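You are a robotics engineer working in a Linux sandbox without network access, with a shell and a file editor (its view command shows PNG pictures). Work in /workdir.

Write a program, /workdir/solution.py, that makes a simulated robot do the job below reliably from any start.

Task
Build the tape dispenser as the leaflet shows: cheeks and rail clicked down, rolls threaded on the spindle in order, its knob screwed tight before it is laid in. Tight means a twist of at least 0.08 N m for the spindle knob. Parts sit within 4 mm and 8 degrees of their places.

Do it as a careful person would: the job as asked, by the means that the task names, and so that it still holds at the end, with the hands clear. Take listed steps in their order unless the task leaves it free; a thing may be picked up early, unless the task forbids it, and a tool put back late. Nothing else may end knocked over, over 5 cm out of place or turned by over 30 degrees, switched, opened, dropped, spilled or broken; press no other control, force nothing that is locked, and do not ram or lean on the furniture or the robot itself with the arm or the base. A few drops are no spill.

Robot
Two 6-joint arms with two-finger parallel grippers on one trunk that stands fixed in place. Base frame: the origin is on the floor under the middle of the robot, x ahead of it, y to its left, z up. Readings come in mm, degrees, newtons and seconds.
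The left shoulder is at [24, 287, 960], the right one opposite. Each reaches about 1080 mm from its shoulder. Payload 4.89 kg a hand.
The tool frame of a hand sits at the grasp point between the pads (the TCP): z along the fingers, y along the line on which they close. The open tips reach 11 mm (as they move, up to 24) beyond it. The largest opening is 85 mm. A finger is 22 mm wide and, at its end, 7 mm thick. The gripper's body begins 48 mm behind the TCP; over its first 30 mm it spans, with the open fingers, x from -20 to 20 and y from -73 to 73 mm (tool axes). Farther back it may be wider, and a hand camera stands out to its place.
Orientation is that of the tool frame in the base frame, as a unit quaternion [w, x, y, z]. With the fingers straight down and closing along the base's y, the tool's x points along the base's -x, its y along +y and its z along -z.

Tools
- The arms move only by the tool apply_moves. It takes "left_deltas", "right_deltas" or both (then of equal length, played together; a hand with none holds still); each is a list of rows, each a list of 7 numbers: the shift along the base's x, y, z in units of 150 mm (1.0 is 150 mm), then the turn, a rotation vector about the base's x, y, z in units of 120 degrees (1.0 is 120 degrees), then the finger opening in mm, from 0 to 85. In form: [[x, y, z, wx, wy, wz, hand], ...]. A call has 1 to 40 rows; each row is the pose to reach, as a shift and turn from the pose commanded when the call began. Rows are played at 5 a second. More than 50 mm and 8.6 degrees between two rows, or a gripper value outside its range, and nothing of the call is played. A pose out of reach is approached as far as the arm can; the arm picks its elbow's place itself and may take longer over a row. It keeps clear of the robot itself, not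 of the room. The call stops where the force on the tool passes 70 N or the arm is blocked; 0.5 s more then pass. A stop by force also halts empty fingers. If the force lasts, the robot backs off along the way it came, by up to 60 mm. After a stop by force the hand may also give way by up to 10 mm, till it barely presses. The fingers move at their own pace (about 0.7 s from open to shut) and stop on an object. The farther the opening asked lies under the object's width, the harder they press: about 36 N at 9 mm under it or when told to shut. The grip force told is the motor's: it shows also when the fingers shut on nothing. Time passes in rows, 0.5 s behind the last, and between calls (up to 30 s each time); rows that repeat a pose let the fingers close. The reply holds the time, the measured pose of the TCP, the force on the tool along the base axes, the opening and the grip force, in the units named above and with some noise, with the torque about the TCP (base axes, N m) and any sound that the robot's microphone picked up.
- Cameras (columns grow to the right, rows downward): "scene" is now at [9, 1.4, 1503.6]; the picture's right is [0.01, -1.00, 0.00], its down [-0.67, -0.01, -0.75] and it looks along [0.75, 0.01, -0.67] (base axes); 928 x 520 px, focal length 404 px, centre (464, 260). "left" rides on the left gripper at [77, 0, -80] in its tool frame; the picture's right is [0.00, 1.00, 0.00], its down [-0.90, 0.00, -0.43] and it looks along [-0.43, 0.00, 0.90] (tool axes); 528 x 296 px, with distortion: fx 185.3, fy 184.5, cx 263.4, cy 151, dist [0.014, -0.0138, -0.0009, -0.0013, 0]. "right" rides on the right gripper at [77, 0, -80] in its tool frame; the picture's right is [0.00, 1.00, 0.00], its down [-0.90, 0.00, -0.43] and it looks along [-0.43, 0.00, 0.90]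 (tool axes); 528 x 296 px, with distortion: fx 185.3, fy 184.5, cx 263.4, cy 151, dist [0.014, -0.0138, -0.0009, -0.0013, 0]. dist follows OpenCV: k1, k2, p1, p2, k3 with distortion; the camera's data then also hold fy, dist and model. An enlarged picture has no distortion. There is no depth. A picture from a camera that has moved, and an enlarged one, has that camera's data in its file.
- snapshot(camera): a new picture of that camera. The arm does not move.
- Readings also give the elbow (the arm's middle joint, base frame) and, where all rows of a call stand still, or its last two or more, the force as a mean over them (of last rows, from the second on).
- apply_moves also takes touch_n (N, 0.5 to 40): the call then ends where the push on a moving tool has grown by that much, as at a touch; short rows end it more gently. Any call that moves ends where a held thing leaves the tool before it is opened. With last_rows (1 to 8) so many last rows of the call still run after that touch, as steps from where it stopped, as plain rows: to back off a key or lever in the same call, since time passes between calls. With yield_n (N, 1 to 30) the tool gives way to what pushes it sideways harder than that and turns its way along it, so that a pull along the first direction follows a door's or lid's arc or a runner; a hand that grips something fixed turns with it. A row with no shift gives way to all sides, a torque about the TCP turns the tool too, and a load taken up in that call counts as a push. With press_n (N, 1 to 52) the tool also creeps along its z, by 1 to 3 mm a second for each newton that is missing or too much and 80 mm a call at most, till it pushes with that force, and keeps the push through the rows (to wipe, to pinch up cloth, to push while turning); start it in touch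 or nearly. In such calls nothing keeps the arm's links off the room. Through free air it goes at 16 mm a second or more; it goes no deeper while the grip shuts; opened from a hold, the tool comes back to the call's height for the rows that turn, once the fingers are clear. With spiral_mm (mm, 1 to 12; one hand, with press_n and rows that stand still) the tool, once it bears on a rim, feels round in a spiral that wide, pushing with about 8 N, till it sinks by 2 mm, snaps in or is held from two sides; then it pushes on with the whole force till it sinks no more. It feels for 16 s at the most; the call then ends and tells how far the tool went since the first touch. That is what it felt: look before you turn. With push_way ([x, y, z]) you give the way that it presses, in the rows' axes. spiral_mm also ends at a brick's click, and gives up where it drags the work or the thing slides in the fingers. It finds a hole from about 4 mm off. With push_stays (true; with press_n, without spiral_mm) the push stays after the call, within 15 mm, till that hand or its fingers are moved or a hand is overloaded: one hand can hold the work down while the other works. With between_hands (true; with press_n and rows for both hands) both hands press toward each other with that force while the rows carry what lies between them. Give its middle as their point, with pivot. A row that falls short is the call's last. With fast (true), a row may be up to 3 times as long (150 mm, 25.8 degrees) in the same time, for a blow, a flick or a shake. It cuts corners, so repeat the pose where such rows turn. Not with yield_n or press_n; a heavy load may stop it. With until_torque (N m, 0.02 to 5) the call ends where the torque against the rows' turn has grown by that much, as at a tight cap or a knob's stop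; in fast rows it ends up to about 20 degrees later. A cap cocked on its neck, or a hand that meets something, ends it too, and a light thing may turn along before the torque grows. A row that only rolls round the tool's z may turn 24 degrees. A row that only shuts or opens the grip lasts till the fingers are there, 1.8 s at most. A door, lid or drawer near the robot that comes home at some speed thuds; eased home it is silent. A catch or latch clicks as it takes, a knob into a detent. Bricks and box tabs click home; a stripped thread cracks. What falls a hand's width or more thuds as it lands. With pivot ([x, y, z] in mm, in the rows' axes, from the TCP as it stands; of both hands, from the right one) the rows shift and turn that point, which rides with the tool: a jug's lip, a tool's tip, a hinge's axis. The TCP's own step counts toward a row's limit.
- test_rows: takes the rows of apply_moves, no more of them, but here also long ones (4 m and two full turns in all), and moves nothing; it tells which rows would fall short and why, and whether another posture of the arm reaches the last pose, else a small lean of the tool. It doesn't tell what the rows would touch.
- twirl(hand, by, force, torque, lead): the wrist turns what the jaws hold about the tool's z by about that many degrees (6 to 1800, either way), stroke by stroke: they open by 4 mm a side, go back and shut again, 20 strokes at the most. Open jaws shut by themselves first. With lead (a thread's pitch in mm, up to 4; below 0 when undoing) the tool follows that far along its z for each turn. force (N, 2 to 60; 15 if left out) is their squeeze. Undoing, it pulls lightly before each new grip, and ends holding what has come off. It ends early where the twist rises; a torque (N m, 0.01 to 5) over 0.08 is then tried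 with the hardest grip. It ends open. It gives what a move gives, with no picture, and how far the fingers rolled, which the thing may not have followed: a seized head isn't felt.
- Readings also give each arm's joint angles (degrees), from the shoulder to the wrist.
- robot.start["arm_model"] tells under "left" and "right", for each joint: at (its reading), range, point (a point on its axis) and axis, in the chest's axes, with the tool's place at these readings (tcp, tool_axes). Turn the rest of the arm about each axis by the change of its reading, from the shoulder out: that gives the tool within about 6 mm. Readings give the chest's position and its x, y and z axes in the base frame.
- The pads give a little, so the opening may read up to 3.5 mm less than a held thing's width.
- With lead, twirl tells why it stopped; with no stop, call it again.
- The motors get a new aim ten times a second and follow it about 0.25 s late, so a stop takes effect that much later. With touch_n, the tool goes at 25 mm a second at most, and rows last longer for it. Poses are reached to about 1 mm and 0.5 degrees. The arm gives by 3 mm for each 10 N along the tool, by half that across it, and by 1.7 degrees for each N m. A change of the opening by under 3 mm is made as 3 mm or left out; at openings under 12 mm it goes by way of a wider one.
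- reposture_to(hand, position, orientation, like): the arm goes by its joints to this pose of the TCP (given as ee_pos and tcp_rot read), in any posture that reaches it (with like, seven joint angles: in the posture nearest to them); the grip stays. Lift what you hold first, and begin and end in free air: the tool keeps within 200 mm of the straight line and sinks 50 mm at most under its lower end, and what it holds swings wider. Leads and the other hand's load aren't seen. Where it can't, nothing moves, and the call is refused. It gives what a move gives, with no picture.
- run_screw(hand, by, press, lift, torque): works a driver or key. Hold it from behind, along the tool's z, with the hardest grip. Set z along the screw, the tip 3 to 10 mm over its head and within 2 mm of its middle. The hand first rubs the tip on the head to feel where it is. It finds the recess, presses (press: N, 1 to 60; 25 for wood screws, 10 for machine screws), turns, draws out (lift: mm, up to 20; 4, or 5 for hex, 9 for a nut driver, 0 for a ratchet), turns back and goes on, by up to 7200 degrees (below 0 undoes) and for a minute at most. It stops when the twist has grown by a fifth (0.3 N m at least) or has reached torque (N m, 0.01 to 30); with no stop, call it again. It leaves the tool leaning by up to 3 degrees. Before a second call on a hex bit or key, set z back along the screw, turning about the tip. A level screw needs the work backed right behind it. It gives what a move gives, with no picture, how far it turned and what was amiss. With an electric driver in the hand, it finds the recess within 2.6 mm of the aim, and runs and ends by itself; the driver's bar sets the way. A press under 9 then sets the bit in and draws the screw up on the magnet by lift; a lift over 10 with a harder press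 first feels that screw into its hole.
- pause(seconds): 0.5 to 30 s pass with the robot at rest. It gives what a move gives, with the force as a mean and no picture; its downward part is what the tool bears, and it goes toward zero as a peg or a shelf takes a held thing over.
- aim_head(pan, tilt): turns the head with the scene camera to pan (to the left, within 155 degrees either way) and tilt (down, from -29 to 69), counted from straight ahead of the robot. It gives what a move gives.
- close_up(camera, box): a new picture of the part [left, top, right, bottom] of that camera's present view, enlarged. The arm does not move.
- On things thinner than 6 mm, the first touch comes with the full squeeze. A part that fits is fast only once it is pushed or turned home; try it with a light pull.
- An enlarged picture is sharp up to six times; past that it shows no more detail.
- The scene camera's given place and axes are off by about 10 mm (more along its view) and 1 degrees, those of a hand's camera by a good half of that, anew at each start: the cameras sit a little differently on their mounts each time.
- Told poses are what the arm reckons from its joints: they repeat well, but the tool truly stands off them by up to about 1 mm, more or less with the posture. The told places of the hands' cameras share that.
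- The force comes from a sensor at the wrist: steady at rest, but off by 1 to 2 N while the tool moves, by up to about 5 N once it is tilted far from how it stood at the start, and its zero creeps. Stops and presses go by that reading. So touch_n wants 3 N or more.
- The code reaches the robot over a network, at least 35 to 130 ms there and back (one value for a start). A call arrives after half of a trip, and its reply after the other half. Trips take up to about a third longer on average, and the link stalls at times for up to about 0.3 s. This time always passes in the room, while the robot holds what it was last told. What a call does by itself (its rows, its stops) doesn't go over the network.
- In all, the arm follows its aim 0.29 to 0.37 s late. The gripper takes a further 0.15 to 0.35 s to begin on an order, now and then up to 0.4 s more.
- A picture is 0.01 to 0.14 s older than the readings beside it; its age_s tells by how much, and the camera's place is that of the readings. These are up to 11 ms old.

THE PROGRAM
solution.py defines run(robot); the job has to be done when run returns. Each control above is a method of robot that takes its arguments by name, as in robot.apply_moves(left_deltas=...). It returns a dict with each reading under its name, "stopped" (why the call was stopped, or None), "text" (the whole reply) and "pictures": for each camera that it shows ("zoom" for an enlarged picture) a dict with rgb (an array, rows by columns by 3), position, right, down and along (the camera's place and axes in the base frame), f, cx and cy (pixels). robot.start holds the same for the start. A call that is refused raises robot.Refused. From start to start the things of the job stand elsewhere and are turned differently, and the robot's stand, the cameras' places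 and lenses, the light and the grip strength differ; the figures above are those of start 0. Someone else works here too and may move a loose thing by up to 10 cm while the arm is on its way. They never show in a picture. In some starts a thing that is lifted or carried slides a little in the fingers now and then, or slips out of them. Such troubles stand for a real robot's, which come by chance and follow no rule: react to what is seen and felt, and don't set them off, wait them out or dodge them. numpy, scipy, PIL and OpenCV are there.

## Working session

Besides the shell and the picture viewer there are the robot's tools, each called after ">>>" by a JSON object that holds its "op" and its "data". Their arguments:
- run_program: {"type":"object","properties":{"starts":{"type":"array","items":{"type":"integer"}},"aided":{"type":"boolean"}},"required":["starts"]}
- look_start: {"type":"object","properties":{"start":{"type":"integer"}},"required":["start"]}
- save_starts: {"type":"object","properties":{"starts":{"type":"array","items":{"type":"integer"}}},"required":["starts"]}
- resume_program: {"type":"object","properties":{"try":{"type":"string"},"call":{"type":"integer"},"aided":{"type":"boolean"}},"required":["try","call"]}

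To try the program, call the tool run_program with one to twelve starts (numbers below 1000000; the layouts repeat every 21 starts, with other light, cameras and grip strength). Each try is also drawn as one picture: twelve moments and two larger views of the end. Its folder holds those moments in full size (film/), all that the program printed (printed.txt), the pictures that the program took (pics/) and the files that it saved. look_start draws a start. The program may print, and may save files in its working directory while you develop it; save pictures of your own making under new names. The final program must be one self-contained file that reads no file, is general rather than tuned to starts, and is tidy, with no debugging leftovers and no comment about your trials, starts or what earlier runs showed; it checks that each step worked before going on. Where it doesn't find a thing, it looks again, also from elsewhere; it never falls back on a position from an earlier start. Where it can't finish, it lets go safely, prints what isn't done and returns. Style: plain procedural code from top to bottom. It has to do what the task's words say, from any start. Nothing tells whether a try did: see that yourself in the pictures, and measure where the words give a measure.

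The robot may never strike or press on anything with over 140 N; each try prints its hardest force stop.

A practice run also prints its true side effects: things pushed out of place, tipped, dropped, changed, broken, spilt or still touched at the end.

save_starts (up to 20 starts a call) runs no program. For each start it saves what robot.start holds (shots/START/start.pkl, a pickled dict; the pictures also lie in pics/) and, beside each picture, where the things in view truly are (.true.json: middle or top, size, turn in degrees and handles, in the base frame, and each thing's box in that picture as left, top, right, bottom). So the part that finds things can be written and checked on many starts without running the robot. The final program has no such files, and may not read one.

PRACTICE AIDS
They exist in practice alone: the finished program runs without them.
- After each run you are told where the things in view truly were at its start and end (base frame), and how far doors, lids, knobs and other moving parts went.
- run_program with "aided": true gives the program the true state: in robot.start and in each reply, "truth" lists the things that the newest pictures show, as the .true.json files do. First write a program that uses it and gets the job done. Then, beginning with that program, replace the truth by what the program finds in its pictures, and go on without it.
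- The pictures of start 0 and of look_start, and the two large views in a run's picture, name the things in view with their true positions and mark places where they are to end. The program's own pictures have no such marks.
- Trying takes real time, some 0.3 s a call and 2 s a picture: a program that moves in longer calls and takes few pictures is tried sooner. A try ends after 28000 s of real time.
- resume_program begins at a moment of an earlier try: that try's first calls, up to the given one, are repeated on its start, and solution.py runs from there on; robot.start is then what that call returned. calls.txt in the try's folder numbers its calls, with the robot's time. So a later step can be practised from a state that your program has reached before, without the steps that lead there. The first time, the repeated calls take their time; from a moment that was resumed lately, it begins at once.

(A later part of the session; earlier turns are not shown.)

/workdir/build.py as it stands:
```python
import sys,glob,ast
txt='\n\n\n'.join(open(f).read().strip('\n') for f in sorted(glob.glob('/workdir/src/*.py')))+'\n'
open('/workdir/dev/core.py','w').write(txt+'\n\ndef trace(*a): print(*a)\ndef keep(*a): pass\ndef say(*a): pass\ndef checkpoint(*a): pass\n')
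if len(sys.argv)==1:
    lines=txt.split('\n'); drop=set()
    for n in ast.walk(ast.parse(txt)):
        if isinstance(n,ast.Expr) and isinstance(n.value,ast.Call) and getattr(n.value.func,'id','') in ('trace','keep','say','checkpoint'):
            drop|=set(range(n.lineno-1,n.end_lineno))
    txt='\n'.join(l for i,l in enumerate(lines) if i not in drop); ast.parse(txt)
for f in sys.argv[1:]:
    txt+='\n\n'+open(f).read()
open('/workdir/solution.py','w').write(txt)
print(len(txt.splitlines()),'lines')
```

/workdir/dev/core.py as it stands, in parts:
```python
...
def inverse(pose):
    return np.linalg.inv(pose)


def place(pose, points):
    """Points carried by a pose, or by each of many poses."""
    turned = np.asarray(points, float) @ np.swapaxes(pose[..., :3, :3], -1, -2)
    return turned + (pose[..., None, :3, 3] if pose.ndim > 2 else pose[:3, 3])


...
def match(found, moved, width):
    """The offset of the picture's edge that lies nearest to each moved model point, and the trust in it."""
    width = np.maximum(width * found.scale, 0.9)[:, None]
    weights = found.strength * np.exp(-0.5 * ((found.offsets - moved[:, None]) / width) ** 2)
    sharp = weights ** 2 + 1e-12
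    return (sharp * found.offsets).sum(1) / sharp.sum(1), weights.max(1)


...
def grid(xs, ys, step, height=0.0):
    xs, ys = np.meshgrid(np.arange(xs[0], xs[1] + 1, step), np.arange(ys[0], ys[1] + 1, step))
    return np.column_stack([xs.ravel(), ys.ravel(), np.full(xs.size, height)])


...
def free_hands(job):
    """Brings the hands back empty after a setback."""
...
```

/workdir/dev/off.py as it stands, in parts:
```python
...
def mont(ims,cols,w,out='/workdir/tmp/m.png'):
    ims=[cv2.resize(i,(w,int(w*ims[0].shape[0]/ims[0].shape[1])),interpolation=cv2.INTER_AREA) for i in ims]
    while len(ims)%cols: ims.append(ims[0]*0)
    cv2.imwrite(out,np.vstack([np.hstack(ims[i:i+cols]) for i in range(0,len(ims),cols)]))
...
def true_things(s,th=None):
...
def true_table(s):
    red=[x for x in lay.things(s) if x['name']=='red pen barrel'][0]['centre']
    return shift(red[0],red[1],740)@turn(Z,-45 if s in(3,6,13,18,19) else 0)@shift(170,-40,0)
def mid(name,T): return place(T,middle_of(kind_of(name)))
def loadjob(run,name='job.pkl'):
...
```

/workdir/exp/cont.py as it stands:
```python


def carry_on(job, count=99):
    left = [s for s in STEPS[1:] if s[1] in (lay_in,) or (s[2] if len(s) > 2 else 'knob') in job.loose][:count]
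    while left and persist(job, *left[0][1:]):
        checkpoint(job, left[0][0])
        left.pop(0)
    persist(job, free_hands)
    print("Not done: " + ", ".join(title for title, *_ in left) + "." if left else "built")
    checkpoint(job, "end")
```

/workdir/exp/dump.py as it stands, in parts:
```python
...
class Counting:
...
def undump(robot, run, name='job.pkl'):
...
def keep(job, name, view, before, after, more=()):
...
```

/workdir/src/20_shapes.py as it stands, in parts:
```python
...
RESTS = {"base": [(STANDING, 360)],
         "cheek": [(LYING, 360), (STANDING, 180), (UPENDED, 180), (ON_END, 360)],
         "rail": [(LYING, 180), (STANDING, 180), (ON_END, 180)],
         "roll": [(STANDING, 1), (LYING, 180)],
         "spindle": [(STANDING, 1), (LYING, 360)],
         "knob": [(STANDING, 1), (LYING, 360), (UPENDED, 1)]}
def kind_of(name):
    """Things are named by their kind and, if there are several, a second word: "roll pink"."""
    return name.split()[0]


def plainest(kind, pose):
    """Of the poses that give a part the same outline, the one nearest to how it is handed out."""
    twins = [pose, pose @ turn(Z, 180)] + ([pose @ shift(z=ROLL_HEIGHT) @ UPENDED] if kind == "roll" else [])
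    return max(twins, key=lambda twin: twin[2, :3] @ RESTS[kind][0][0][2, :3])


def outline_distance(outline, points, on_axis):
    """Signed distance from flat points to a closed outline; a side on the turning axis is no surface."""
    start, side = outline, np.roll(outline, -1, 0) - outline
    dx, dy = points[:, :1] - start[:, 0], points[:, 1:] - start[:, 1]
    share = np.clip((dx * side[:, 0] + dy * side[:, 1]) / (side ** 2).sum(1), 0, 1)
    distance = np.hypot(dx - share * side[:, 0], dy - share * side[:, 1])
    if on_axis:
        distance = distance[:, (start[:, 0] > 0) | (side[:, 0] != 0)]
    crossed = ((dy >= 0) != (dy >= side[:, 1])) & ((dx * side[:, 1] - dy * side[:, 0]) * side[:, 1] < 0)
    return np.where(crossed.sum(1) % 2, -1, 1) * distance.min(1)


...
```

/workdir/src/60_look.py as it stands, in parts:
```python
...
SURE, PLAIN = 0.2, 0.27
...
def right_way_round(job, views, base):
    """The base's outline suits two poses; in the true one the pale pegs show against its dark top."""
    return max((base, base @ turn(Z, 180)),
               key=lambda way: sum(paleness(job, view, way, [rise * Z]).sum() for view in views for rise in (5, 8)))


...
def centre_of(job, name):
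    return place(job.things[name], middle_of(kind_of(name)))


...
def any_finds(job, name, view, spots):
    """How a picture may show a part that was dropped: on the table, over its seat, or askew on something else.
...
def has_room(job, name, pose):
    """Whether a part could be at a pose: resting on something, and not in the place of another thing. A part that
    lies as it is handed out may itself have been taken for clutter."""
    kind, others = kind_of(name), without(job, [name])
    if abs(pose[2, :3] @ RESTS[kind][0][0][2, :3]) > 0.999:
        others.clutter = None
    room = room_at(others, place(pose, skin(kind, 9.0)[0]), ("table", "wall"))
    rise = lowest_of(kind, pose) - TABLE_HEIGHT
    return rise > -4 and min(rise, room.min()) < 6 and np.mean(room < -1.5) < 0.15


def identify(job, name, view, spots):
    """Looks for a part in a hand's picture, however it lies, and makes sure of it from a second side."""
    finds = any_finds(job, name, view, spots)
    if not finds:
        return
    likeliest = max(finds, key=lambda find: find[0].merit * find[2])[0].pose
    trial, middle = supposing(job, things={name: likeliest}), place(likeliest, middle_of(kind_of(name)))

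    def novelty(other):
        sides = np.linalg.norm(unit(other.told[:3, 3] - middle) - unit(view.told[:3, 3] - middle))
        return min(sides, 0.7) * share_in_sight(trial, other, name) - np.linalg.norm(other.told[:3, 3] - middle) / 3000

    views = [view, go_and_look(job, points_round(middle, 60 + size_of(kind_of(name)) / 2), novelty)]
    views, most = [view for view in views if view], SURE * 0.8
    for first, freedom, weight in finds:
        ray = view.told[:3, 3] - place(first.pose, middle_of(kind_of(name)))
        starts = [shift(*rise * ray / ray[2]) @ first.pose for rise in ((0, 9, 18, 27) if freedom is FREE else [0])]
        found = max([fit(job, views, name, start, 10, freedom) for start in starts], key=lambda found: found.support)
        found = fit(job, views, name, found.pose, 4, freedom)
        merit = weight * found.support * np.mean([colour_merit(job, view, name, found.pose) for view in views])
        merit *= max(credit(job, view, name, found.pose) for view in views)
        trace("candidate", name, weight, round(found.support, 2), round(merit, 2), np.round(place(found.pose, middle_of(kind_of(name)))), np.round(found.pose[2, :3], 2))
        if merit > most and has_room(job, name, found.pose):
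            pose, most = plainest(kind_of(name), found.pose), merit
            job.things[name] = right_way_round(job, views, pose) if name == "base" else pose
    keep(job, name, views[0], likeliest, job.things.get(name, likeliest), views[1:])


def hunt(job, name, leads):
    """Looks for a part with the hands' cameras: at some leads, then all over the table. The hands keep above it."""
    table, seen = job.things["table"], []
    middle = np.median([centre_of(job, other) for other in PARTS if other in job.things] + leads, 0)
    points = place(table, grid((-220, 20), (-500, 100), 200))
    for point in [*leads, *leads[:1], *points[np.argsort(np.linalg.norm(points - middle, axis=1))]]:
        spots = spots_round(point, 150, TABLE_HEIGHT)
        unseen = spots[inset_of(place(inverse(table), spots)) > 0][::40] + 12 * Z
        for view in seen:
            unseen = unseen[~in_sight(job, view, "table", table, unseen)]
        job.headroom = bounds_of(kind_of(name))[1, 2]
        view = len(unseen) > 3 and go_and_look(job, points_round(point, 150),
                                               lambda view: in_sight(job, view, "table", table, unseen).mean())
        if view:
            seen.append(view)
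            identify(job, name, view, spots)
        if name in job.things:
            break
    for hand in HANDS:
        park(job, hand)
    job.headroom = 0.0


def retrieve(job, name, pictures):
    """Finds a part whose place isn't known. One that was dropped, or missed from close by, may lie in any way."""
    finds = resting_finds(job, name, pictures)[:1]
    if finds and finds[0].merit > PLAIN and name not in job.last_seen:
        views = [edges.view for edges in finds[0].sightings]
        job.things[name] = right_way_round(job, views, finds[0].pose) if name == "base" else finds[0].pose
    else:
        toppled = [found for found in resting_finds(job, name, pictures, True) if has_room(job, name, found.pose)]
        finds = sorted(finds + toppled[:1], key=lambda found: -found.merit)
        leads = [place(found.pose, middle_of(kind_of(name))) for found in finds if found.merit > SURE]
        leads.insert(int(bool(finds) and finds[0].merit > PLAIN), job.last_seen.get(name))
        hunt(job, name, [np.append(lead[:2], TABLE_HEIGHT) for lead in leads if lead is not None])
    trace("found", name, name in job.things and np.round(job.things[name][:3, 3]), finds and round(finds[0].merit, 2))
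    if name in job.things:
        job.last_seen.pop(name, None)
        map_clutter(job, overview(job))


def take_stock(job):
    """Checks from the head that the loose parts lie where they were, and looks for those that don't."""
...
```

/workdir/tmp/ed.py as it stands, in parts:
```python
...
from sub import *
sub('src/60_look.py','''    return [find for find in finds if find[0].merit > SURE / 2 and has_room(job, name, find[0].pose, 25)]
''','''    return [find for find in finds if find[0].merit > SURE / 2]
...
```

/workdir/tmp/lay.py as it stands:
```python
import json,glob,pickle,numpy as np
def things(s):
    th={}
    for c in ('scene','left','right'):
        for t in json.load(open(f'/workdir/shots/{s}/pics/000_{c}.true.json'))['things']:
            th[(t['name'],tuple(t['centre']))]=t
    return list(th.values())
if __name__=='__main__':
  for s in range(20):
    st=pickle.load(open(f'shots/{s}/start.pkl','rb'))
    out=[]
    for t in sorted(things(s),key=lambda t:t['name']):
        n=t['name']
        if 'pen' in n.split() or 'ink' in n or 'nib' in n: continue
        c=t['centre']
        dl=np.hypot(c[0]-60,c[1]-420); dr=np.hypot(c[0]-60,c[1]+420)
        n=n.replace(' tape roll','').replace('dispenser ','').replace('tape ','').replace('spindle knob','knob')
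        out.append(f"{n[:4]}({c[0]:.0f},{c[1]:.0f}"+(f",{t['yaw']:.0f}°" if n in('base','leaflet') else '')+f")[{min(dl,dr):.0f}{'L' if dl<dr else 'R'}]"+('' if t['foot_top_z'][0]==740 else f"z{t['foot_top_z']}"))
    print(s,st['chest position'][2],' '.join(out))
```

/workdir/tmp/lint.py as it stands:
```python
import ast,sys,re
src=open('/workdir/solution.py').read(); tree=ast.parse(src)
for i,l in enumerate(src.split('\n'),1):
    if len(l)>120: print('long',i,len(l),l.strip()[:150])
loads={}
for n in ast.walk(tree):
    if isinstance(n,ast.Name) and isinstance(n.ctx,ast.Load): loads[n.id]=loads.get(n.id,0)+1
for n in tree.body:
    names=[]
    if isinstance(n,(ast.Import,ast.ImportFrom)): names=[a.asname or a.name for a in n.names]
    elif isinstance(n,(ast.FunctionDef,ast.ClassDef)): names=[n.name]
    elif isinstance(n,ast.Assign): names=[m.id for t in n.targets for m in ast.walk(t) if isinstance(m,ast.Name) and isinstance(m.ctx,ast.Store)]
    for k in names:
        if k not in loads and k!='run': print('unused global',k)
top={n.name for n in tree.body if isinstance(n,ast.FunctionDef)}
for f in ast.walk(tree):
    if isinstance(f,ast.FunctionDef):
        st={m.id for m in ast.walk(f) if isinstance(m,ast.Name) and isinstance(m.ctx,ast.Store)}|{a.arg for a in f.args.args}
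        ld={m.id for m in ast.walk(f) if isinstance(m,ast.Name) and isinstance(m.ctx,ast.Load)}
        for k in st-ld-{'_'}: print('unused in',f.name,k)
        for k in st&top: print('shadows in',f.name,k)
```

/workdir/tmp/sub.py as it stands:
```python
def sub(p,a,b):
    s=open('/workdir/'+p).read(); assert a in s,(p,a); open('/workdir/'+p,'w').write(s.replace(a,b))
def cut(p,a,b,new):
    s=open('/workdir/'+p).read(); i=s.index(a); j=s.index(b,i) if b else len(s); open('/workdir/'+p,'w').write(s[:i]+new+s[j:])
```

View /workdir/tmp/m.png

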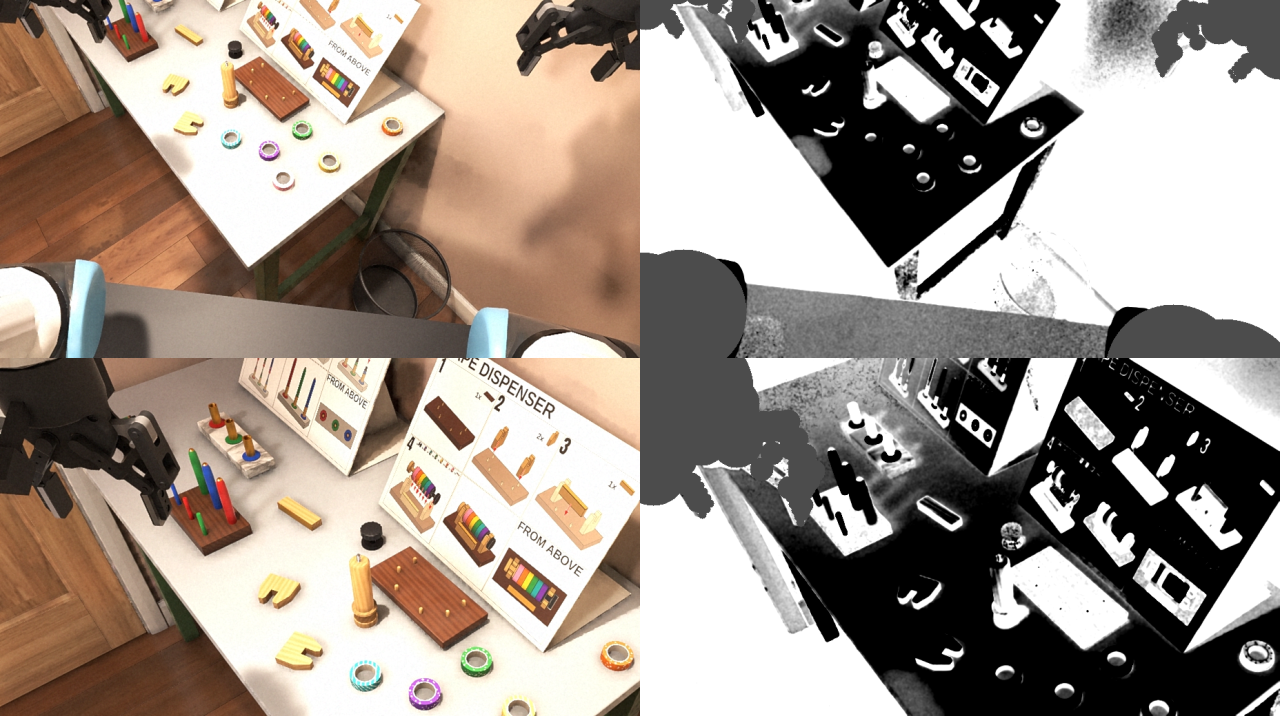

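```bash
cd /workdir/tmp && cat > p1.py <<'EOF'
from sub import *
sub('src/60_look.py','''    """Looks for a part in a hand's picture, however it lies, and makes sure of it from a second side."""
    finds = any_finds(job, name, view, spots)
    if not finds:
        return
''','''    """Looks for a part in a hand's picture, however it lies, and makes sure of it from a second side.
    Returns a worth and a pose. To lie on the table or over its seat counts extra."""
    finds, guess = any_finds(job, name, view, spots), (0.0, None)
    if not finds:
        return guess
''')
sub('src/60_look.py','''            job.things[name] = right_way_round(job, views, pose) if name == "base" else pose
    keep(job, name, views[0], likeliest, job.things.get(name, likeliest), views[1:])
''','''            guess = merit + 0.12 * (weight > 1), right_way_round(job, views, pose) if name == "base" else pose
    keep(job, name, views[0], likeliest, guess[1] if guess[0] else likeliest, views[1:])
    return guess
''')
sub('src/60_look.py','''    """Looks for a part with the hands' cameras: at some leads, then all over the table. The hands keep above it."""
    table, seen = job.things["table"], []
''','''    """Looks for a part with the hands' cameras till it is plain to see: at some leads, then all over the table.
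    The hands keep above it."""
    table, seen, worth, pose = job.things["table"], [], 0.0, None
''')
sub('src/60_look.py','''            identify(job, name, view, spots)
        if name in job.things:
            break
''','''            worth, pose = max((worth, pose), identify(job, name, view, spots), key=lambda guess: guess[0])
        if worth > PLAIN:
            break
    if worth:
        job.things[name] = pose
''')
sub('src/60_look.py','''for found in finds if found.merit > SURE]''','''for found in finds if found.merit > SURE / 2]''')
EOF
python p1.py && cd /workdir && cat > exp/e.py <<'EOF'
def run(robot):
    job = undump(Counting(robot), '071_start837', 's299.pkl')
    job.setbacks = 2
    free_hands(job)
    job.last_seen['roll orange'] = centre_of(job, 'roll orange')
    take_stock(job)
    print('dropped case:', np.round(job.things.get('roll orange', np.eye(4))[:3, 3]))
    del job.things['roll orange']
    job.setbacks = 0
    take_stock(job)
    print('unseen case:', np.round(job.things.get('roll orange', np.eye(4))[:3, 3]))
    del job.things['roll orange']
    hunt(job, 'roll orange', [np.array([630., -10, 740])])
    print('no lead:', np.round(job.things.get('roll orange', np.eye(4))[:3, 3]))
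EOF
python build.py exp/dump.py exp/cont.py exp/e.py
```

```text
2554 lines
```

>>> {"op": "resume_program", "data": {"try": "071_start837", "call": 299}}

```text
start 837: the program ran to its end; ended at 996 s after 41 calls; force stops 0; side effects: none; picture: runs/072_start837/film.png
truly, at the start (base frame, mm): dispenser base middle [658.0, 77.0, 755.0], turned -134.0 degrees; tape spindle middle [608.0, 163.0, 809.0], turned -156.0 degrees; pink tape roll middle [411.0, 21.0, 747.0], turned 149.0 degrees; orange tape roll middle [574.0, -211.0, 747.0], turned 76.0 degrees; yellow tape roll middle [464.0, -72.0, 747.0], turned -123.0 degrees; green tape roll middle [541.0, -10.0, 747.0], turned -118.0 degrees; teal tape roll middle [500.0, 144.0, 747.0], turned -130.0 degrees; purple tape roll middle [478.0, 58.0, 747.0], turned -77.0 degrees; dispenser cheek middle [644.0, 310.0, 747.0], turned 153.0 degrees; dispenser cheek middle [530.0, 244.0, 747.0], turned -119.0 degrees; tape rail middle [830.0, 319.0, 747.0], turned -126.0 degrees; spindle knob middle [778.0, 181.0, 756.0], turned -92.0 degrees; red pen barrel middle [781.0, 421.0, 805.0], turned 135.0 degrees; leaflet middle [789.0, -29.0, 873.0], turned -136.0 degrees; blue pen barrel middle [817.0, 456.0, 805.0], turned 135.0 degrees; green ink cartridge middle [746.0, 456.0, 775.0], turned 135.0 degrees
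truly, at the end (base frame, mm): dispenser base middle [659.0, 77.0, 755.0], turned -134.0 degrees; tape spindle middle [391.0, 129.0, 809.0], turned 175.0 degrees; pink tape roll middle [391.0, 130.0, 780.0], turned 149.0 degrees; orange tape roll middle [574.0, -211.0, 747.0], turned 76.0 degrees; yellow tape roll middle [464.0, -72.0, 747.0], turned -123.0 degrees; green tape roll middle [541.0, -10.0, 747.0], turned -118.0 degrees; teal tape roll middle [500.0, 144.0, 747.0], turned -130.0 degrees; purple tape roll middle [478.0, 58.0, 747.0], turned -77.0 degrees; dispenser cheek middle [707.0, 112.0, 787.0], turned 46.0 degrees; dispenser cheek middle [625.0, 28.0, 787.0], turned -134.0 degrees; tape rail middle [635.0, 100.0, 773.0], turned -134.0 degrees; spindle knob middle [778.0, 181.0, 756.0], turned -92.0 degrees
dropped case: [ 574. -212.  740.]
unseen case: [ 576. -212.  740.]
no lead: [550.  22. 762.]
```

```bash
cd /workdir; grep -v " again " runs/072_start837/trace.txt | awk '$2=="candidate" && $7<0.16 {next} {print}' | cut -c1-120 | tail -30; ls runs/072_start837/fit* | tr '\n' ' '
```

```text
314 candidate roll orange 1.15 0.44 0.35 [ 574. -212.  748.] [0. 0. 1.]
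314 candidate roll orange 1.0 0.63 0.25 [ 708. -266.  774.] [-0.78 -0.28  0.55]
314 candidate roll orange 1.0 0.66 0.27 [ 695. -262.  782.] [0.84 0.11 0.53]
315 found roll orange [ 574. -212.  740.] 0.17
323 candidate roll orange 1.15 0.43 0.36 [ 576. -212.  748.] [0. 0. 1.]
323 candidate roll orange 1.15 0.77 0.23 [634. -81. 762.] [0. 1. 0.]
323 candidate roll orange 1.15 0.79 0.22 [624. -90. 762.] [0. 1. 0.]
324 found roll orange [ 576. -212.  740.] 0.18
335 candidate roll orange 1.0 0.47 0.22 [587.  54. 750.] [-0.97  0.16 -0.18]
335 candidate roll orange 1.0 0.48 0.26 [582.  29. 772.] [-0.19  0.98  0.04]
335 candidate roll orange 1.0 0.48 0.26 [582.  29. 770.] [0.18 0.98 0.04]
335 candidate roll orange 1.0 0.48 0.27 [581.  29. 766.] [-0.77 -0.64  0.04]
339 candidate roll orange 1.15 0.45 0.17 [555.  17. 762.] [0. 1. 0.]
runs/072_start837/fit_0307.jpg runs/072_start837/fit_0308.jpg runs/072_start837/fit_0313.jpg runs/072_start837/fit_0314.jpg runs/072_start837/fit_0322.jpg runs/072_start837/fit_0323.jpg runs/072_start837/fit_0329.jpg runs/072_start837/fit_0330.jpg runs/072_start837/fit_0334.jpg runs/072_start837/fit_0335.jpg runs/072_start837/fit_0338.jpg runs/072_start837/fit_0339.jpg 
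```

```bash
cd /workdir && python -c "
import sys; sys.path.insert(0,'dev')
from off import *
mont([cv2.imread(f'runs/072_start837/fit_{i:04d}.jpg') for i in (313,314,334,335,338,339)],2,560)"
```

```text
(no output)
```

View /workdir/tmp/m.png

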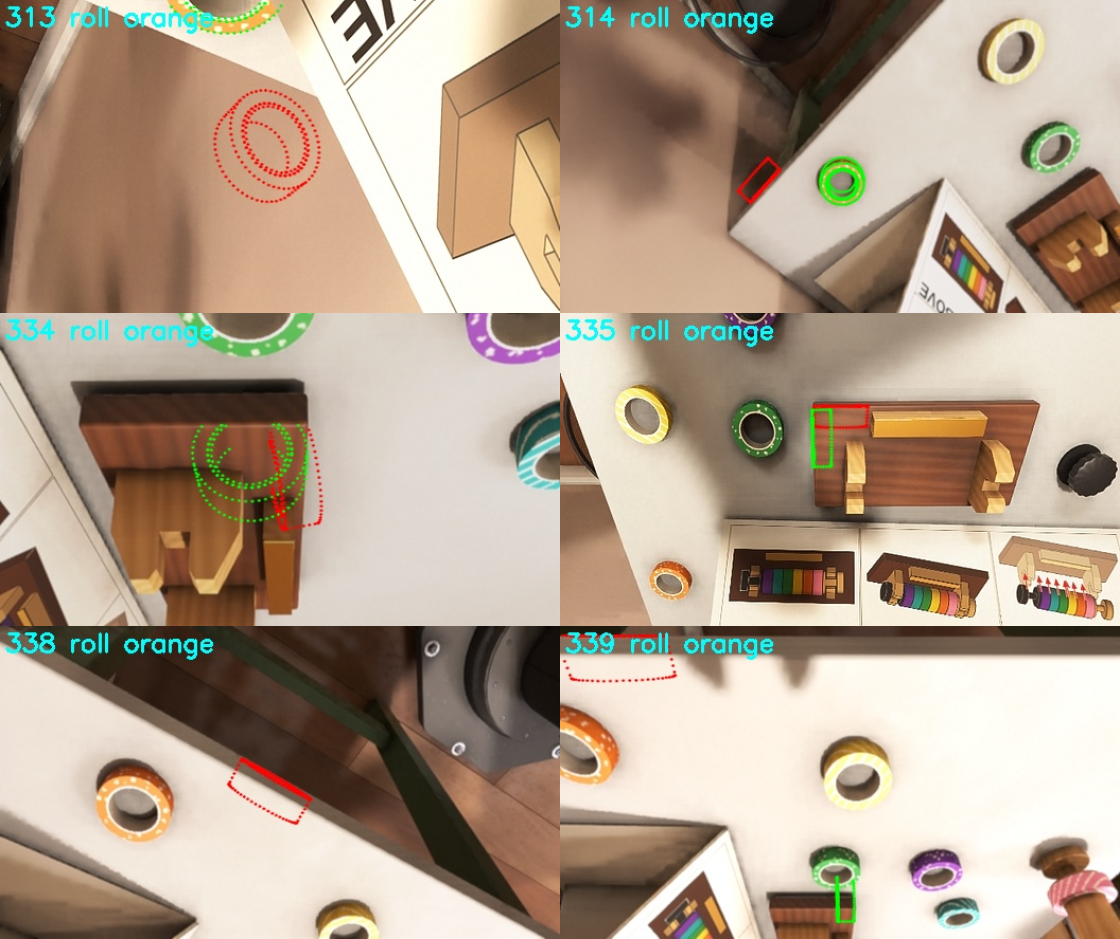

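```bash
cd /workdir/tmp && cat > p1.py <<'EOF'
from sub import *
sub('src/60_look.py','''    Returns a worth and a pose. To lie on the table or over its seat counts extra."""''','''    Returns a worth and a pose; lying as it is handed out counts extra."""''')
sub('src/60_look.py','''            pose, most = plainest(kind_of(name), found.pose), merit
            guess = merit + 0.12 * (weight > 1), right_way_round(job, views, pose) if name == "base" else pose
''','''            pose, most = plainest(kind_of(name), found.pose), merit
            pose = right_way_round(job, views, pose) if name == "base" else pose
            guess = merit + SURE * as_handed_out(kind_of(name), pose), pose
''')
sub('src/60_look.py','''        if worth > PLAIN:
''','''        if worth > 1.6 * SURE:
''')
sub('src/60_look.py','''    if abs(pose[2, :3] @ RESTS[kind][0][0][2, :3]) > 0.999:
''','''    if as_handed_out(kind, pose):
''')
sub('src/20_shapes.py','''def outline_distance(''','''def as_handed_out(kind, pose):
    return abs(pose[2, :3] @ RESTS[kind][0][0][2, :3]) > 0.999


def outline_distance(''')
EOF
python p1.py && cd /workdir && python build.py exp/dump.py exp/cont.py exp/e.py; grep -h " candidate \| found " runs/0[4-7]*/trace.txt | python -c "
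import sys,re
c=[]
for l in sys.stdin:
    if ' candidate ' in l: c.append(l); continue
    m=re.match(r'(\d+) found (.*?) (\[.*\]|False)',l)
    if c and m:
        call=c[-1].split()[0]; last=[x for x in c if x.split()[0]==call]
        b=max(last,key=lambda x:float(x.split('[')[0].split()[-1]))
        print(m.group(2),'|',b.split('[')[0].split()[-3:],b.split('[')[2].strip()[:-1], len({x.split()[0] for x in c}))
    c=[]
" | sort | awk '{print}' | cut -c1-90 | column -c 200 | head -50
```

```text
2559 linesbash: column: command not found
```

```bash
cd /workdir && grep -h " candidate \| found " runs/0[4-7]*/trace.txt | python -c "
import sys,re
c=[]; out={}
for l in sys.stdin:
    if ' candidate ' in l: c.append(l); continue
    m=re.match(r'(\d+) found (.*?) (\[.*\]|False)',l)
    if c and m:
        call=c[-1].split()[0]; last=[x for x in c if x.split()[0]==call]
        b=max(last,key=lambda x:float(x.split('[')[0].split()[-1]))
        w,s,me=b.split('[')[0].split()[-3:]
        out.setdefault((m.group(2).replace(' one','').replace(' two',''),w),[]).append(float(me))
    c=[]
for k in sorted(out): print(k,sorted(out[k]))
"
```

```text
('base', '1.15') [0.3, 0.4, 0.41]
('cheek', '1.0') [0.26, 0.47, 0.51]
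('cheek', '1.15') [0.19, 0.34, 0.38, 0.42, 0.44, 0.45, 0.47, 0.48, 0.49, 0.49, 0.49, 0.5, 0.52, 0.59, 0.6]
('knob', '1.0') [0.06, 0.1, 0.35]
('knob', '1.15') [0.1, 0.13, 0.29, 0.3, 0.35, 0.35, 0.41, 0.47]
('rail', '1.0') [0.31, 0.42]
('rail', '1.15') [0.43, 0.49, 0.49, 0.54, 0.55]
('roll green', '1.15') [0.52]
('roll orange', '1.0') [0.19, 0.19, 0.24, 0.26, 0.34, 0.38, 0.42]
('roll orange', '1.1') [0.42]
('roll orange', '1.15') [0.21, 0.24, 0.35, 0.36, 0.39]
('roll pink', '1.0') [0.04, 0.04, 0.11, 0.14, 0.18, 0.21, 0.22, 0.23, 0.26, 0.33, 0.34]
('roll pink', '1.15') [0.19, 0.2, 0.2, 0.23, 0.23, 0.25, 0.25, 0.27, 0.28, 0.28, 0.28, 0.29, 0.3, 0.31, 0.34, 0.36, 0.38]
('roll purple', '1.0') [0.27]
('roll purple', '1.15') [0.41, 0.48, 0.54]
('roll teal', '1.15') [0.44]
('roll yellow', '1.0') [0.21]
('roll yellow', '1.15') [0.27, 0.35]
('spindle', '1.15') [0.32, 0.33, 0.35, 0.38]
```

>>> {"op": "resume_program", "data": {"try": "071_start837", "call": 299}}

```text
start 837: the program ran to its end; ended at 1080 s after 64 calls; force stops 0; side effects: none; picture: runs/073_start837/film.png
truly, at the start (base frame, mm): dispenser base middle [658.0, 77.0, 755.0], turned -134.0 degrees; tape spindle middle [608.0, 163.0, 809.0], turned -156.0 degrees; pink tape roll middle [411.0, 21.0, 747.0], turned 149.0 degrees; orange tape roll middle [574.0, -211.0, 747.0], turned 76.0 degrees; yellow tape roll middle [464.0, -72.0, 747.0], turned -123.0 degrees; green tape roll middle [541.0, -10.0, 747.0], turned -118.0 degrees; teal tape roll middle [500.0, 144.0, 747.0], turned -130.0 degrees; purple tape roll middle [478.0, 58.0, 747.0], turned -77.0 degrees; dispenser cheek middle [644.0, 310.0, 747.0], turned 153.0 degrees; dispenser cheek middle [530.0, 244.0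, 747.0], turned -119.0 degrees; tape rail middle [830.0, 319.0, 747.0], turned -126.0 degrees; spindle knob middle [778.0, 181.0, 756.0], turned -92.0 degrees; red pen barrel middle [781.0, 421.0, 805.0], turned 135.0 degrees; leaflet middle [789.0, -29.0, 873.0], turned -136.0 degrees; blue pen barrel middle [817.0, 456.0, 805.0], turned 135.0 degrees; green ink cartridge middle [746.0, 456.0, 775.0], turned 135.0 degrees
truly, at the end (base frame, mm): dispenser base middle [659.0, 77.0, 755.0], turned -134.0 degrees; tape spindle middle [391.0, 129.0, 809.0], turned 175.0 degrees; pink tape roll middle [391.0, 130.0, 780.0], turned 149.0 degrees; orange tape roll middle [574.0, -211.0, 747.0], turned 76.0 degrees; yellow tape roll middle [464.0, -72.0, 747.0], turned -123.0 degrees; green tape roll middle [541.0, -10.0, 747.0], turned -118.0 degrees; teal tape roll middle [500.0, 144.0, 747.0], turned -130.0 degrees; purple tape roll middle [478.0, 58.0, 747.0], turned -77.0 degrees; dispenser cheek middle [707.0, 112.0, 787.0], turned 46.0 degrees; dispenser cheek middle [625.0, 28.0, 787.0], turned -134.0 degrees; tape rail middle [635.0, 100.0, 773.0], turned -134.0 degrees; spindle knob middle [778.0, 181.0, 756.0], turned -92.0 degrees
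dropped case: [ 575. -212.  740.]
unseen case: [ 576. -212.  740.]
no lead: [847. 410. 782.]
```

```bash
cd /workdir && grep -v " again " runs/073_start837/trace.txt | awk '$2=="candidate" && $7<0.22 {next} {print}' | cut -c1-100 | tail -12; python - <<'EOF'
import sys; sys.path.insert(0,'dev')
from off import *
job=loadjob('071_start837','c55.pkl')
print(place(inverse(job.things['table']),[(574,-211,740),(847,410,782)]).round())
import pickle
P=[]
for s in range(21):
    T=true_table(s)
    P+=[place(inverse(T),mid(n,p)) for n,p in true_things(s).items()]
P=np.array(P); print(P.min(0).round(),P.max(0).round()); print(P[P[:,0]>60].round()[:,:2].tolist())
EOF
```

```text
337 candidate roll orange 1.0 0.66 0.27 [699.  57. 741.] [-0.94 -0.33  0.04]
337 candidate roll orange 1.0 0.65 0.27 [699.  57. 742.] [0.98 0.18 0.04]
337 candidate roll orange 1.0 0.58 0.23 [706.  64. 744.] [0.15 0.99 0.04]
337 candidate roll orange 1.0 0.68 0.26 [705.  63. 739.] [0.64 0.77 0.04]
354 candidate roll orange 1.0 0.39 0.26 [664. 138. 758.] [0.13 0.95 0.28]
354 candidate roll orange 1.0 0.41 0.26 [656. 130. 758.] [-0.91 -0.32  0.27]
354 candidate roll orange 1.0 0.57 0.27 [733. 108. 773.] [0.87 0.16 0.47]
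354 candidate roll orange 1.0 0.41 0.26 [683. 158. 757.] [0.14 0.95 0.27]
354 candidate roll orange 1.0 0.52 0.24 [740. 109. 764.] [0.61 0.64 0.47]
358 candidate roll orange 1.15 0.41 0.23 [723. 453. 762.] [0. 1. 0.]
362 candidate roll orange 1.0 0.61 0.29 [843. 415. 787.] [ 0.62 -0.48  0.62]
362 candidate roll orange 1.0 0.58 0.22 [799. 400. 757.] [-0.26  0.73  0.63]
[[ 141. -551.    0.]
 [-106.   80.   42.]]Traceback (most recent call last):
  File "<stdin>", line 8, in <module>
  File "/workdir/dev/off.py", line 38, in true_table
    red=[x for x in lay.things(s) if x['name']=='red pen barrel'][0]['centre']
                    ~~~~~~~~~~^^^
  File "/workdir/tmp/lay.py", line 5, in things
    for t in json.load(open(f'/workdir/shots/{s}/pics/000_{c}.true.json'))['things']:
                       ~~~~^^^^^^^^^^^^^^^^^^^^^^^^^^^^^^^^^^^^^^^^^^^^^^
FileNotFoundError: [Errno 2] No such file or directory: '/workdir/shots/20/pics/000_scene.true.json'
```

```bash
cd /workdir/tmp && cat > p1.py <<'EOF'
from sub import *
sub('src/60_look.py','''    points = place(table, grid((-220, 20), (-500, 100), 200))
''','''    points = place(table, np.vstack([grid((-220, 20), (-500, 100), 200), [(170, -540, 0), (170, -30, 0)]]))
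''')
EOF
python p1.py && cd /workdir && python build.py exp/dump.py
```

```text
2531 lines
```

>>> {"op": "run_program", "data": {"starts": [843,848,850,852,859,860]}}

```text
start 843: the program ran to its end; ended at 997 s after 345 calls; force stops 0; side effects: none; picture: runs/074_start843/film.png
truly, at the start (base frame, mm): dispenser base middle [702.0, -65.0, 755.0], turned -143.0 degrees; tape spindle middle [645.0, 143.0, 809.0], turned 173.0 degrees; pink tape roll middle [624.0, 29.0, 747.0], turned -99.0 degrees; orange tape roll middle [514.0, -217.0, 747.0], turned 117.0 degrees; yellow tape roll middle [615.0, -306.0, 747.0], turned 77.0 degrees; green tape roll middle [513.0, -77.0, 747.0], turned -141.0 degrees; teal tape roll middle [357.0, -87.0, 747.0], turned -27.0 degrees; purple tape roll middle [589.0, -186.0, 747.0], turned 131.0 degrees; dispenser cheek middle [716.0, 256.0, 747.0], turned -111.0 degrees; dispenser cheek middle [787.0, 190.0, 747.0], turned 43.0 degrees; tape rail middle [801.0, 68.0, 747.0], turned -69.0 degrees; spindle knob middle [886.0, 89.0, 756.0], turned 57.0 degrees; leaflet middle [856.0, -159.0, 873.0], turned -134.0 degrees; red pen barrel middle [852.0, 279.0, 805.0], turned 135.0 degrees; green ink cartridge middle [817.0, 315.0, 775.0], turned 135.0 degrees
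truly, at the end (base frame, mm): dispenser base middle [701.0, -66.0, 755.0], turned -143.0 degrees; tape spindle middle [717.0, -67.0, 797.0], turned -53.0 degrees; pink tape roll middle [740.0, -50.0, 796.0], turned -53.0 degrees; orange tape roll middle [728.0, -59.0, 796.0], turned -54.0 degrees; yellow tape roll middle [714.0, -70.0, 796.0], turned -54.0 degrees; green tape roll middle [701.0, -78.0, 796.0], turned -54.0 degrees; teal tape roll middle [689.0, -88.0, 796.0], turned 126.0 degrees; purple tape roll middle [677.0, -97.0, 796.0], turned -54.0 degrees; dispenser cheek middle [755.0, -39.0, 787.0], turned 36.0 degrees; dispenser cheek middle [660.0, -109.0, 787.0], turned 36.0 degrees; tape rail middle [682.0, -39.0, 773.0], turned -143.0 degrees; spindle knob middle [658.0, -111.0, 797.0], turned -54.0 degrees
The tape dispenser is built.

start 848: the program ran to its end; ended at 1048 s after 365 calls; force stops 0; side effects: none; picture: runs/074_start848/film.png
truly, at the start (base frame, mm): dispenser base middle [920.0, -77.0, 755.0], turned -87.0 degrees; tape spindle middle [681.0, -279.0, 809.0], turned 89.0 degrees; pink tape roll middle [812.0, -336.0, 747.0], turned 89.0 degrees; orange tape roll middle [701.0, -352.0, 747.0], turned 152.0 degrees; yellow tape roll middle [774.0, -133.0, 747.0], turned -83.0 degrees; green tape roll middle [769.0, -242.0, 747.0], turned -19.0 degrees; teal tape roll middle [785.0, -62.0, 747.0], turned 60.0 degrees; purple tape roll middle [909.0, -308.0, 747.0], turned -178.0 degrees; dispenser cheek middle [782.0, 30.0, 747.0], turned -173.0 degrees; dispenser cheek middle [894.0, 228.0, 747.0], turned 179.0 degrees; tape rail middle [915.0, 91.0, 747.0], turned -112.0 degrees; spindle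 knob middle [688.0, 4.0, 756.0], turned 41.0 degrees; red pen barrel middle [755.0, 250.0, 805.0], turned 180.0 degrees; blue pen barrel middle [755.0, 300.0, 805.0], turned 180.0 degrees; green ink cartridge middle [705.0, 250.0, 775.0], turned 180.0 degrees; red ink cartridge middle [705.0, 300.0, 775.0], turned 180.0 degrees
truly, at the end (base frame, mm): dispenser base middle [920.0, -77.0, 755.0], turned -87.0 degrees; tape spindle middle [930.0, -66.0, 797.0], turned 3.0 degrees; pink tape roll middle [929.0, -37.0, 796.0], turned -176.0 degrees; orange tape roll middle [929.0, -52.0, 796.0], turned -177.0 degrees; yellow tape roll middle [930.0, -70.0, 796.0], turned -178.0 degrees; green tape roll middle [931.0, -85.0, 796.0], turned 3.0 degrees; teal tape roll middle [932.0, -100.0, 796.0], turned 3.0 degrees; purple tape roll middle [933.0, -115.0, 796.0], turned -177.0 degrees; dispenser cheek middle [933.0, -136.0, 787.0], turned 93.0 degrees; dispenser cheek middle [927.0, -18.0, 787.0], turned 93.0 degrees; tape rail middle [887.0, -79.0, 773.0], turned -87.0 degrees; spindle knob middle [934.0, -139.0, 797.0], turned -177.0 degrees; blue ink cartridge middle [705.0, 350.0, 775.0], turned 180.0 degrees
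Setback: the knob is not where it was.
The tape dispenser is built.

start 850: the program ran to its end; ended at 981 s after 354 calls; force stops 0; side effects: none; picture: runs/074_start850/film.png
truly, at the start (base frame, mm): dispenser base middle [864.0, 42.0, 755.0], turned 166.0 degrees; tape spindle middle [700.0, -243.0, 809.0], turned -19.0 degrees; pink tape roll middle [776.0, -248.0, 747.0], turned 81.0 degrees; orange tape roll middle [777.0, -76.0, 747.0], turned 163.0 degrees; yellow tape roll middle [937.0, -231.0, 747.0], turned -74.0 degrees; green tape roll middle [853.0, -215.0, 747.0], turned -14.0 degrees; teal tape roll middle [931.0, -82.0, 747.0], turned 89.0 degrees; purple tape roll middle [694.0, -38.0, 747.0], turned -144.0 degrees; dispenser cheek middle [679.0, 60.0, 747.0], turned -146.0 degrees; dispenser cheek middle [953.0, 274.0, 747.0], turned -124.0 degrees; tape rail middle [732.0, 186.0, 747.0], turned 66.0 degrees; spindle knob middle [709.0, -141.0, 756.0], turned 15.0 degrees; green ink cartridge middle [705.0, 350.0, 775.0], turned -180.0 degrees; red pen barrel middle [755.0, 350.0, 805.0], turned 180.0 degrees; red ink cartridge middle [705.0, 400.0, 775.0], turned -180.0 degrees; blue pen barrel middle [755.0, 400.0, 805.0], turned 180.0 degrees
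truly, at the end (base frame, mm): dispenser base middle [864.0, 43.0, 755.0], turned 165.0 degrees; tape spindle middle [873.0, 31.0, 797.0], turned 76.0 degrees; pink tape roll middle [900.0, 24.0, 796.0], turned 75.0 degrees; orange tape roll middle [886.0, 28.0, 796.0], turned -104.0 degrees; yellow tape roll middle [870.0, 31.0, 796.0], turned -105.0 degrees; green tape roll middle [854.0, 35.0, 796.0], turned 76.0 degrees; teal tape roll middle [839.0, 40.0, 796.0], turned 75.0 degrees; purple tape roll middle [825.0, 43.0, 796.0], turned -105.0 degrees; dispenser cheek middle [804.0, 48.0, 787.0], turned -15.0 degrees; dispenser cheek middle [918.0, 18.0, 787.0], turned -15.0 degrees; tape rail middle [872.0, 75.0, 773.0], turned 165.0 degrees; spindle knob middle [802.0, 49.0, 797.0], turned 75.0 degrees; green ink cartridge middle [705.0, 350.0, 775.0], turned -180.0 degrees
The tape dispenser is built.

start 852: the program ran to its end; ended at 1037 s after 351 calls; force stops 0; side effects: none; picture: runs/074_start852/film.png
truly, at the start (base frame, mm): dispenser base middle [900.0, 60.0, 755.0], turned -90.0 degrees; tape spindle middle [793.0, 36.0, 809.0], turned 77.0 degrees; pink tape roll middle [825.0, -189.0, 747.0], turned 172.0 degrees; orange tape roll middle [788.0, 114.0, 747.0], turned -163.0 degrees; yellow tape roll middle [1071.0, -214.0, 747.0], turned -162.0 degrees; green tape roll middle [696.0, -143.0, 747.0], turned -128.0 degrees; teal tape roll middle [676.0, 52.0, 747.0], turned -20.0 degrees; purple tape roll middle [902.0, -119.0, 747.0], turned -9.0 degrees; dispenser cheek middle [798.0, -54.0, 747.0], turned 150.0 degrees; dispenser cheek middle [689.0, 305.0, 747.0], turned -58.0 degrees; tape rail middle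 [882.0, 228.0, 747.0], turned 8.0 degrees; spindle knob middle [759.0, 189.0, 756.0], turned 170.0 degrees; green ink cartridge middle [705.0, 400.0, 775.0], turned 180.0 degrees; red pen barrel middle [755.0, 400.0, 805.0], turned 180.0 degrees; red ink cartridge middle [705.0, 450.0, 775.0], turned 180.0 degrees; blue pen barrel middle [755.0, 450.0, 805.0], turned 180.0 degrees
truly, at the end (base frame, mm): dispenser base middle [902.0, 60.0, 755.0], turned -89.0 degrees; tape spindle middle [912.0, 72.0, 797.0], turned -180.0 degrees; pink tape roll middle [911.0, 100.0, 796.0], turned 0.0 degrees; orange tape roll middle [911.0, 85.0, 796.0], turned 0.0 degrees; yellow tape roll middle [912.0, 68.0, 796.0], turned 0.0 degrees; green tape roll middle [912.0, 53.0, 796.0], turned 0.0 degrees; teal tape roll middle [912.0, 37.0, 796.0], turned -180.0 degrees; purple tape roll middle [912.0, 22.0, 796.0], turned -180.0 degrees; dispenser cheek middle [913.0, 1.0, 787.0], turned 91.0 degrees; dispenser cheek middle [911.0, 119.0, 787.0], turned -90.0 degrees; tape rail middle [869.0, 59.0, 773.0], turned -89.0 degrees; spindle knob middle [912.0, -2.0, 797.0], turned 0.0 degrees
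The tape dispenser is built.

start 859: the program ran to its end; ended at 961 s after 335 calls; force stops 0; side effects: none; picture: runs/074_start859/film.png
truly, at the start (base frame, mm): dispenser base middle [767.0, 10.0, 755.0], turned 36.0 degrees; tape spindle middle [628.0, -70.0, 809.0], turned 3.0 degrees; pink tape roll middle [524.0, -115.0, 747.0], turned -48.0 degrees; orange tape roll middle [404.0, -76.0, 747.0], turned -125.0 degrees; yellow tape roll middle [567.0, -225.0, 747.0], turned -136.0 degrees; green tape roll middle [482.0, -19.0, 747.0], turned -139.0 degrees; teal tape roll middle [597.0, 116.0, 747.0], turned -45.0 degrees; purple tape roll middle [622.0, -167.0, 747.0], turned -95.0 degrees; dispenser cheek middle [590.0, 14.0, 747.0], turned -172.0 degrees; dispenser cheek middle [669.0, 193.0, 747.0], turned 142.0 degrees; tape rail middle [678.0, 88.0, 747.0], turned 66.0 degrees; spindle knob middle [560.0, -30.0, 756.0], turned 54.0 degrees; leaflet middle [844.0, -194.0, 873.0], turned -135.0 degrees; red pen barrel middle [852.0, 279.0, 805.0], turned 135.0 degrees; green ink cartridge middle [817.0, 315.0, 775.0], turned 135.0 degrees; blue pen barrel middle [887.0, 315.0, 805.0], turned 135.0 degrees
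truly, at the end (base frame, mm): dispenser base middle [767.0, 9.0, 755.0], turned 36.0 degrees; tape spindle middle [752.0, 10.0, 797.0], turned 126.0 degrees; pink tape roll middle [729.0, -7.0, 796.0], turned -54.0 degrees; orange tape roll middle [743.0, 4.0, 796.0], turned -54.0 degrees; yellow tape roll middle [756.0, 12.0, 796.0], turned -54.0 degrees; green tape roll middle [768.0, 21.0, 796.0], turned -54.0 degrees; teal tape roll middle [780.0, 30.0, 796.0], turned -54.0 degrees; purple tape roll middle [793.0, 39.0, 796.0], turned -54.0 degrees; dispenser cheek middle [713.0, -17.0, 787.0], turned -144.0 degrees; dispenser cheek middle [809.0, 51.0, 787.0], turned -144.0 degrees; tape rail middle [786.0, -18.0, 773.0], turned 36.0 degrees; spindle knob middle [812.0, 53.0, 797.0], turned 126.0 degrees
The tape dispenser is built.

start 860: the program ran to its end; ended at 1032 s after 369 calls; force stops 0; side effects: none; picture: runs/074_start860/film.png
truly, at the start (base frame, mm): dispenser base middle [712.0, -94.0, 755.0], turned -134.0 degrees; tape spindle middle [502.0, 44.0, 809.0], turned -130.0 degrees; pink tape roll middle [451.0, -92.0, 747.0], turned -153.0 degrees; orange tape roll middle [537.0, -70.0, 747.0], turned -75.0 degrees; yellow tape roll middle [597.0, -188.0, 747.0], turned -114.0 degrees; green tape roll middle [497.0, -253.0, 747.0], turned -75.0 degrees; teal tape roll middle [626.0, 0.0, 747.0], turned 54.0 degrees; purple tape roll middle [466.0, -181.0, 747.0], turned -49.0 degrees; dispenser cheek middle [865.0, 175.0, 747.0], turned 65.0 degrees; dispenser cheek middle [844.0, 51.0, 747.0], turned 2.0 degrees; tape rail middle [733.0, 79.0, 747.0], turned -18.0 degrees; spindle knob middle [632.0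, 186.0, 756.0], turned 19.0 degrees; leaflet middle [844.0, -194.0, 873.0], turned -135.0 degrees; red pen barrel middle [852.0, 279.0, 805.0], turned 135.0 degrees; green ink cartridge middle [817.0, 315.0, 775.0], turned 135.0 degrees; blue pen barrel middle [887.0, 315.0, 805.0], turned 135.0 degrees
truly, at the end (base frame, mm): dispenser base middle [712.0, -94.0, 755.0], turned -134.0 degrees; tape spindle middle [728.0, -93.0, 797.0], turned -44.0 degrees; pink tape roll middle [748.0, -72.0, 796.0], turned -44.0 degrees; orange tape roll middle [737.0, -83.0, 796.0], turned 136.0 degrees; yellow tape roll middle [726.0, -94.0, 796.0], turned -43.0 degrees; green tape roll middle [714.0, -107.0, 796.0], turned 136.0 degrees; teal tape roll middle [704.0, -118.0, 796.0], turned 136.0 degrees; purple tape roll middle [693.0, -128.0, 796.0], turned 136.0 degrees; dispenser cheek middle [760.0, -59.0, 787.0], turned 46.0 degrees; dispenser cheek middle [678.0, -143.0, 787.0], turned 46.0 degrees; tape rail middle [688.0, -71.0, 773.0], turned -134.0 degrees; spindle knob middle [676.0, -146.0, 797.0], turned 136.0 degrees
Setback: the roll yellow is not where it was.
The tape dispenser is built.
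```

```bash
cd /workdir && python build.py && python tmp/lint.py; grep -nE "\b(trace|keep|say|checkpoint)\(|open\(|pickle|truth|import os|start [0-9]" solution.py; awk 'length>120' solution.py | wc -l; grep -n "#" solution.py | cut -c1-130; cp solution.py tmp/final_d.py; md5sum solution.py; cat tmp/meas_end.py
```

```text
2412 lines
0
43:# ---------------------------------------------------------------- poses
107:# ---------------------------------------------------------------- shapes
169:# the ways in which a thing can rest, each with the turn about the upright after which it looks the same
273:# ---------------------------------------------------------------- the arms and what they could hit
416:# ---------------------------------------------------------------- moving
540:# ---------------------------------------------------------------- pictures
543:# the shifts and turns that a fit may make
611:# ---------------------------------------------------------------- fitting a shape to the edges in a picture
758:# ---------------------------------------------------------------- searching a picture for a thing
760:# hue, its spread and the least saturation
984:# ---------------------------------------------------------------- finding things
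1427:# ---------------------------------------------------------------- choosing grasps
1434:# lines on which the fingers can close: a point between the pads, the line's direction, the width there
1523:# ---------------------------------------------------------------- taking things and letting them go
1681:# ---------------------------------------------------------------- handing over
1737:# ---------------------------------------------------------------- making room
1917:# ---------------------------------------------------------------- the steps of the leaflet
2336:# ---------------------------------------------------------------- the whole job
4b34d2341890750b7f815ce2e84ee0cc  solution.py
"""each line: start, base x y yaw, then x y of spindle, six rolls, two cheeks, rail, knob"""
import sys,numpy as np
for l in sys.stdin:
    v=list(map(float,l.split()))
    if not v: continue
    a=np.radians(v[3]); R=np.array([[np.cos(a),-np.sin(a)],[np.sin(a),np.cos(a)]])
    p=(np.reshape(v[4:],(-1,2))-v[1:3])@R
    p[7:9]=p[7:9][np.argsort(p[7:9,0])]
    want=np.array([(-10.25,10)]+[(-38.75+15*i,10) for i in range(6)]+[(-59.25,10),(59.25,10),(0,-33),(62.75,10)])
    e=np.linalg.norm(p-want,axis=1)
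    print(int(v[0]),'worst %.1f mm'%e.max(),e.round(1))
```

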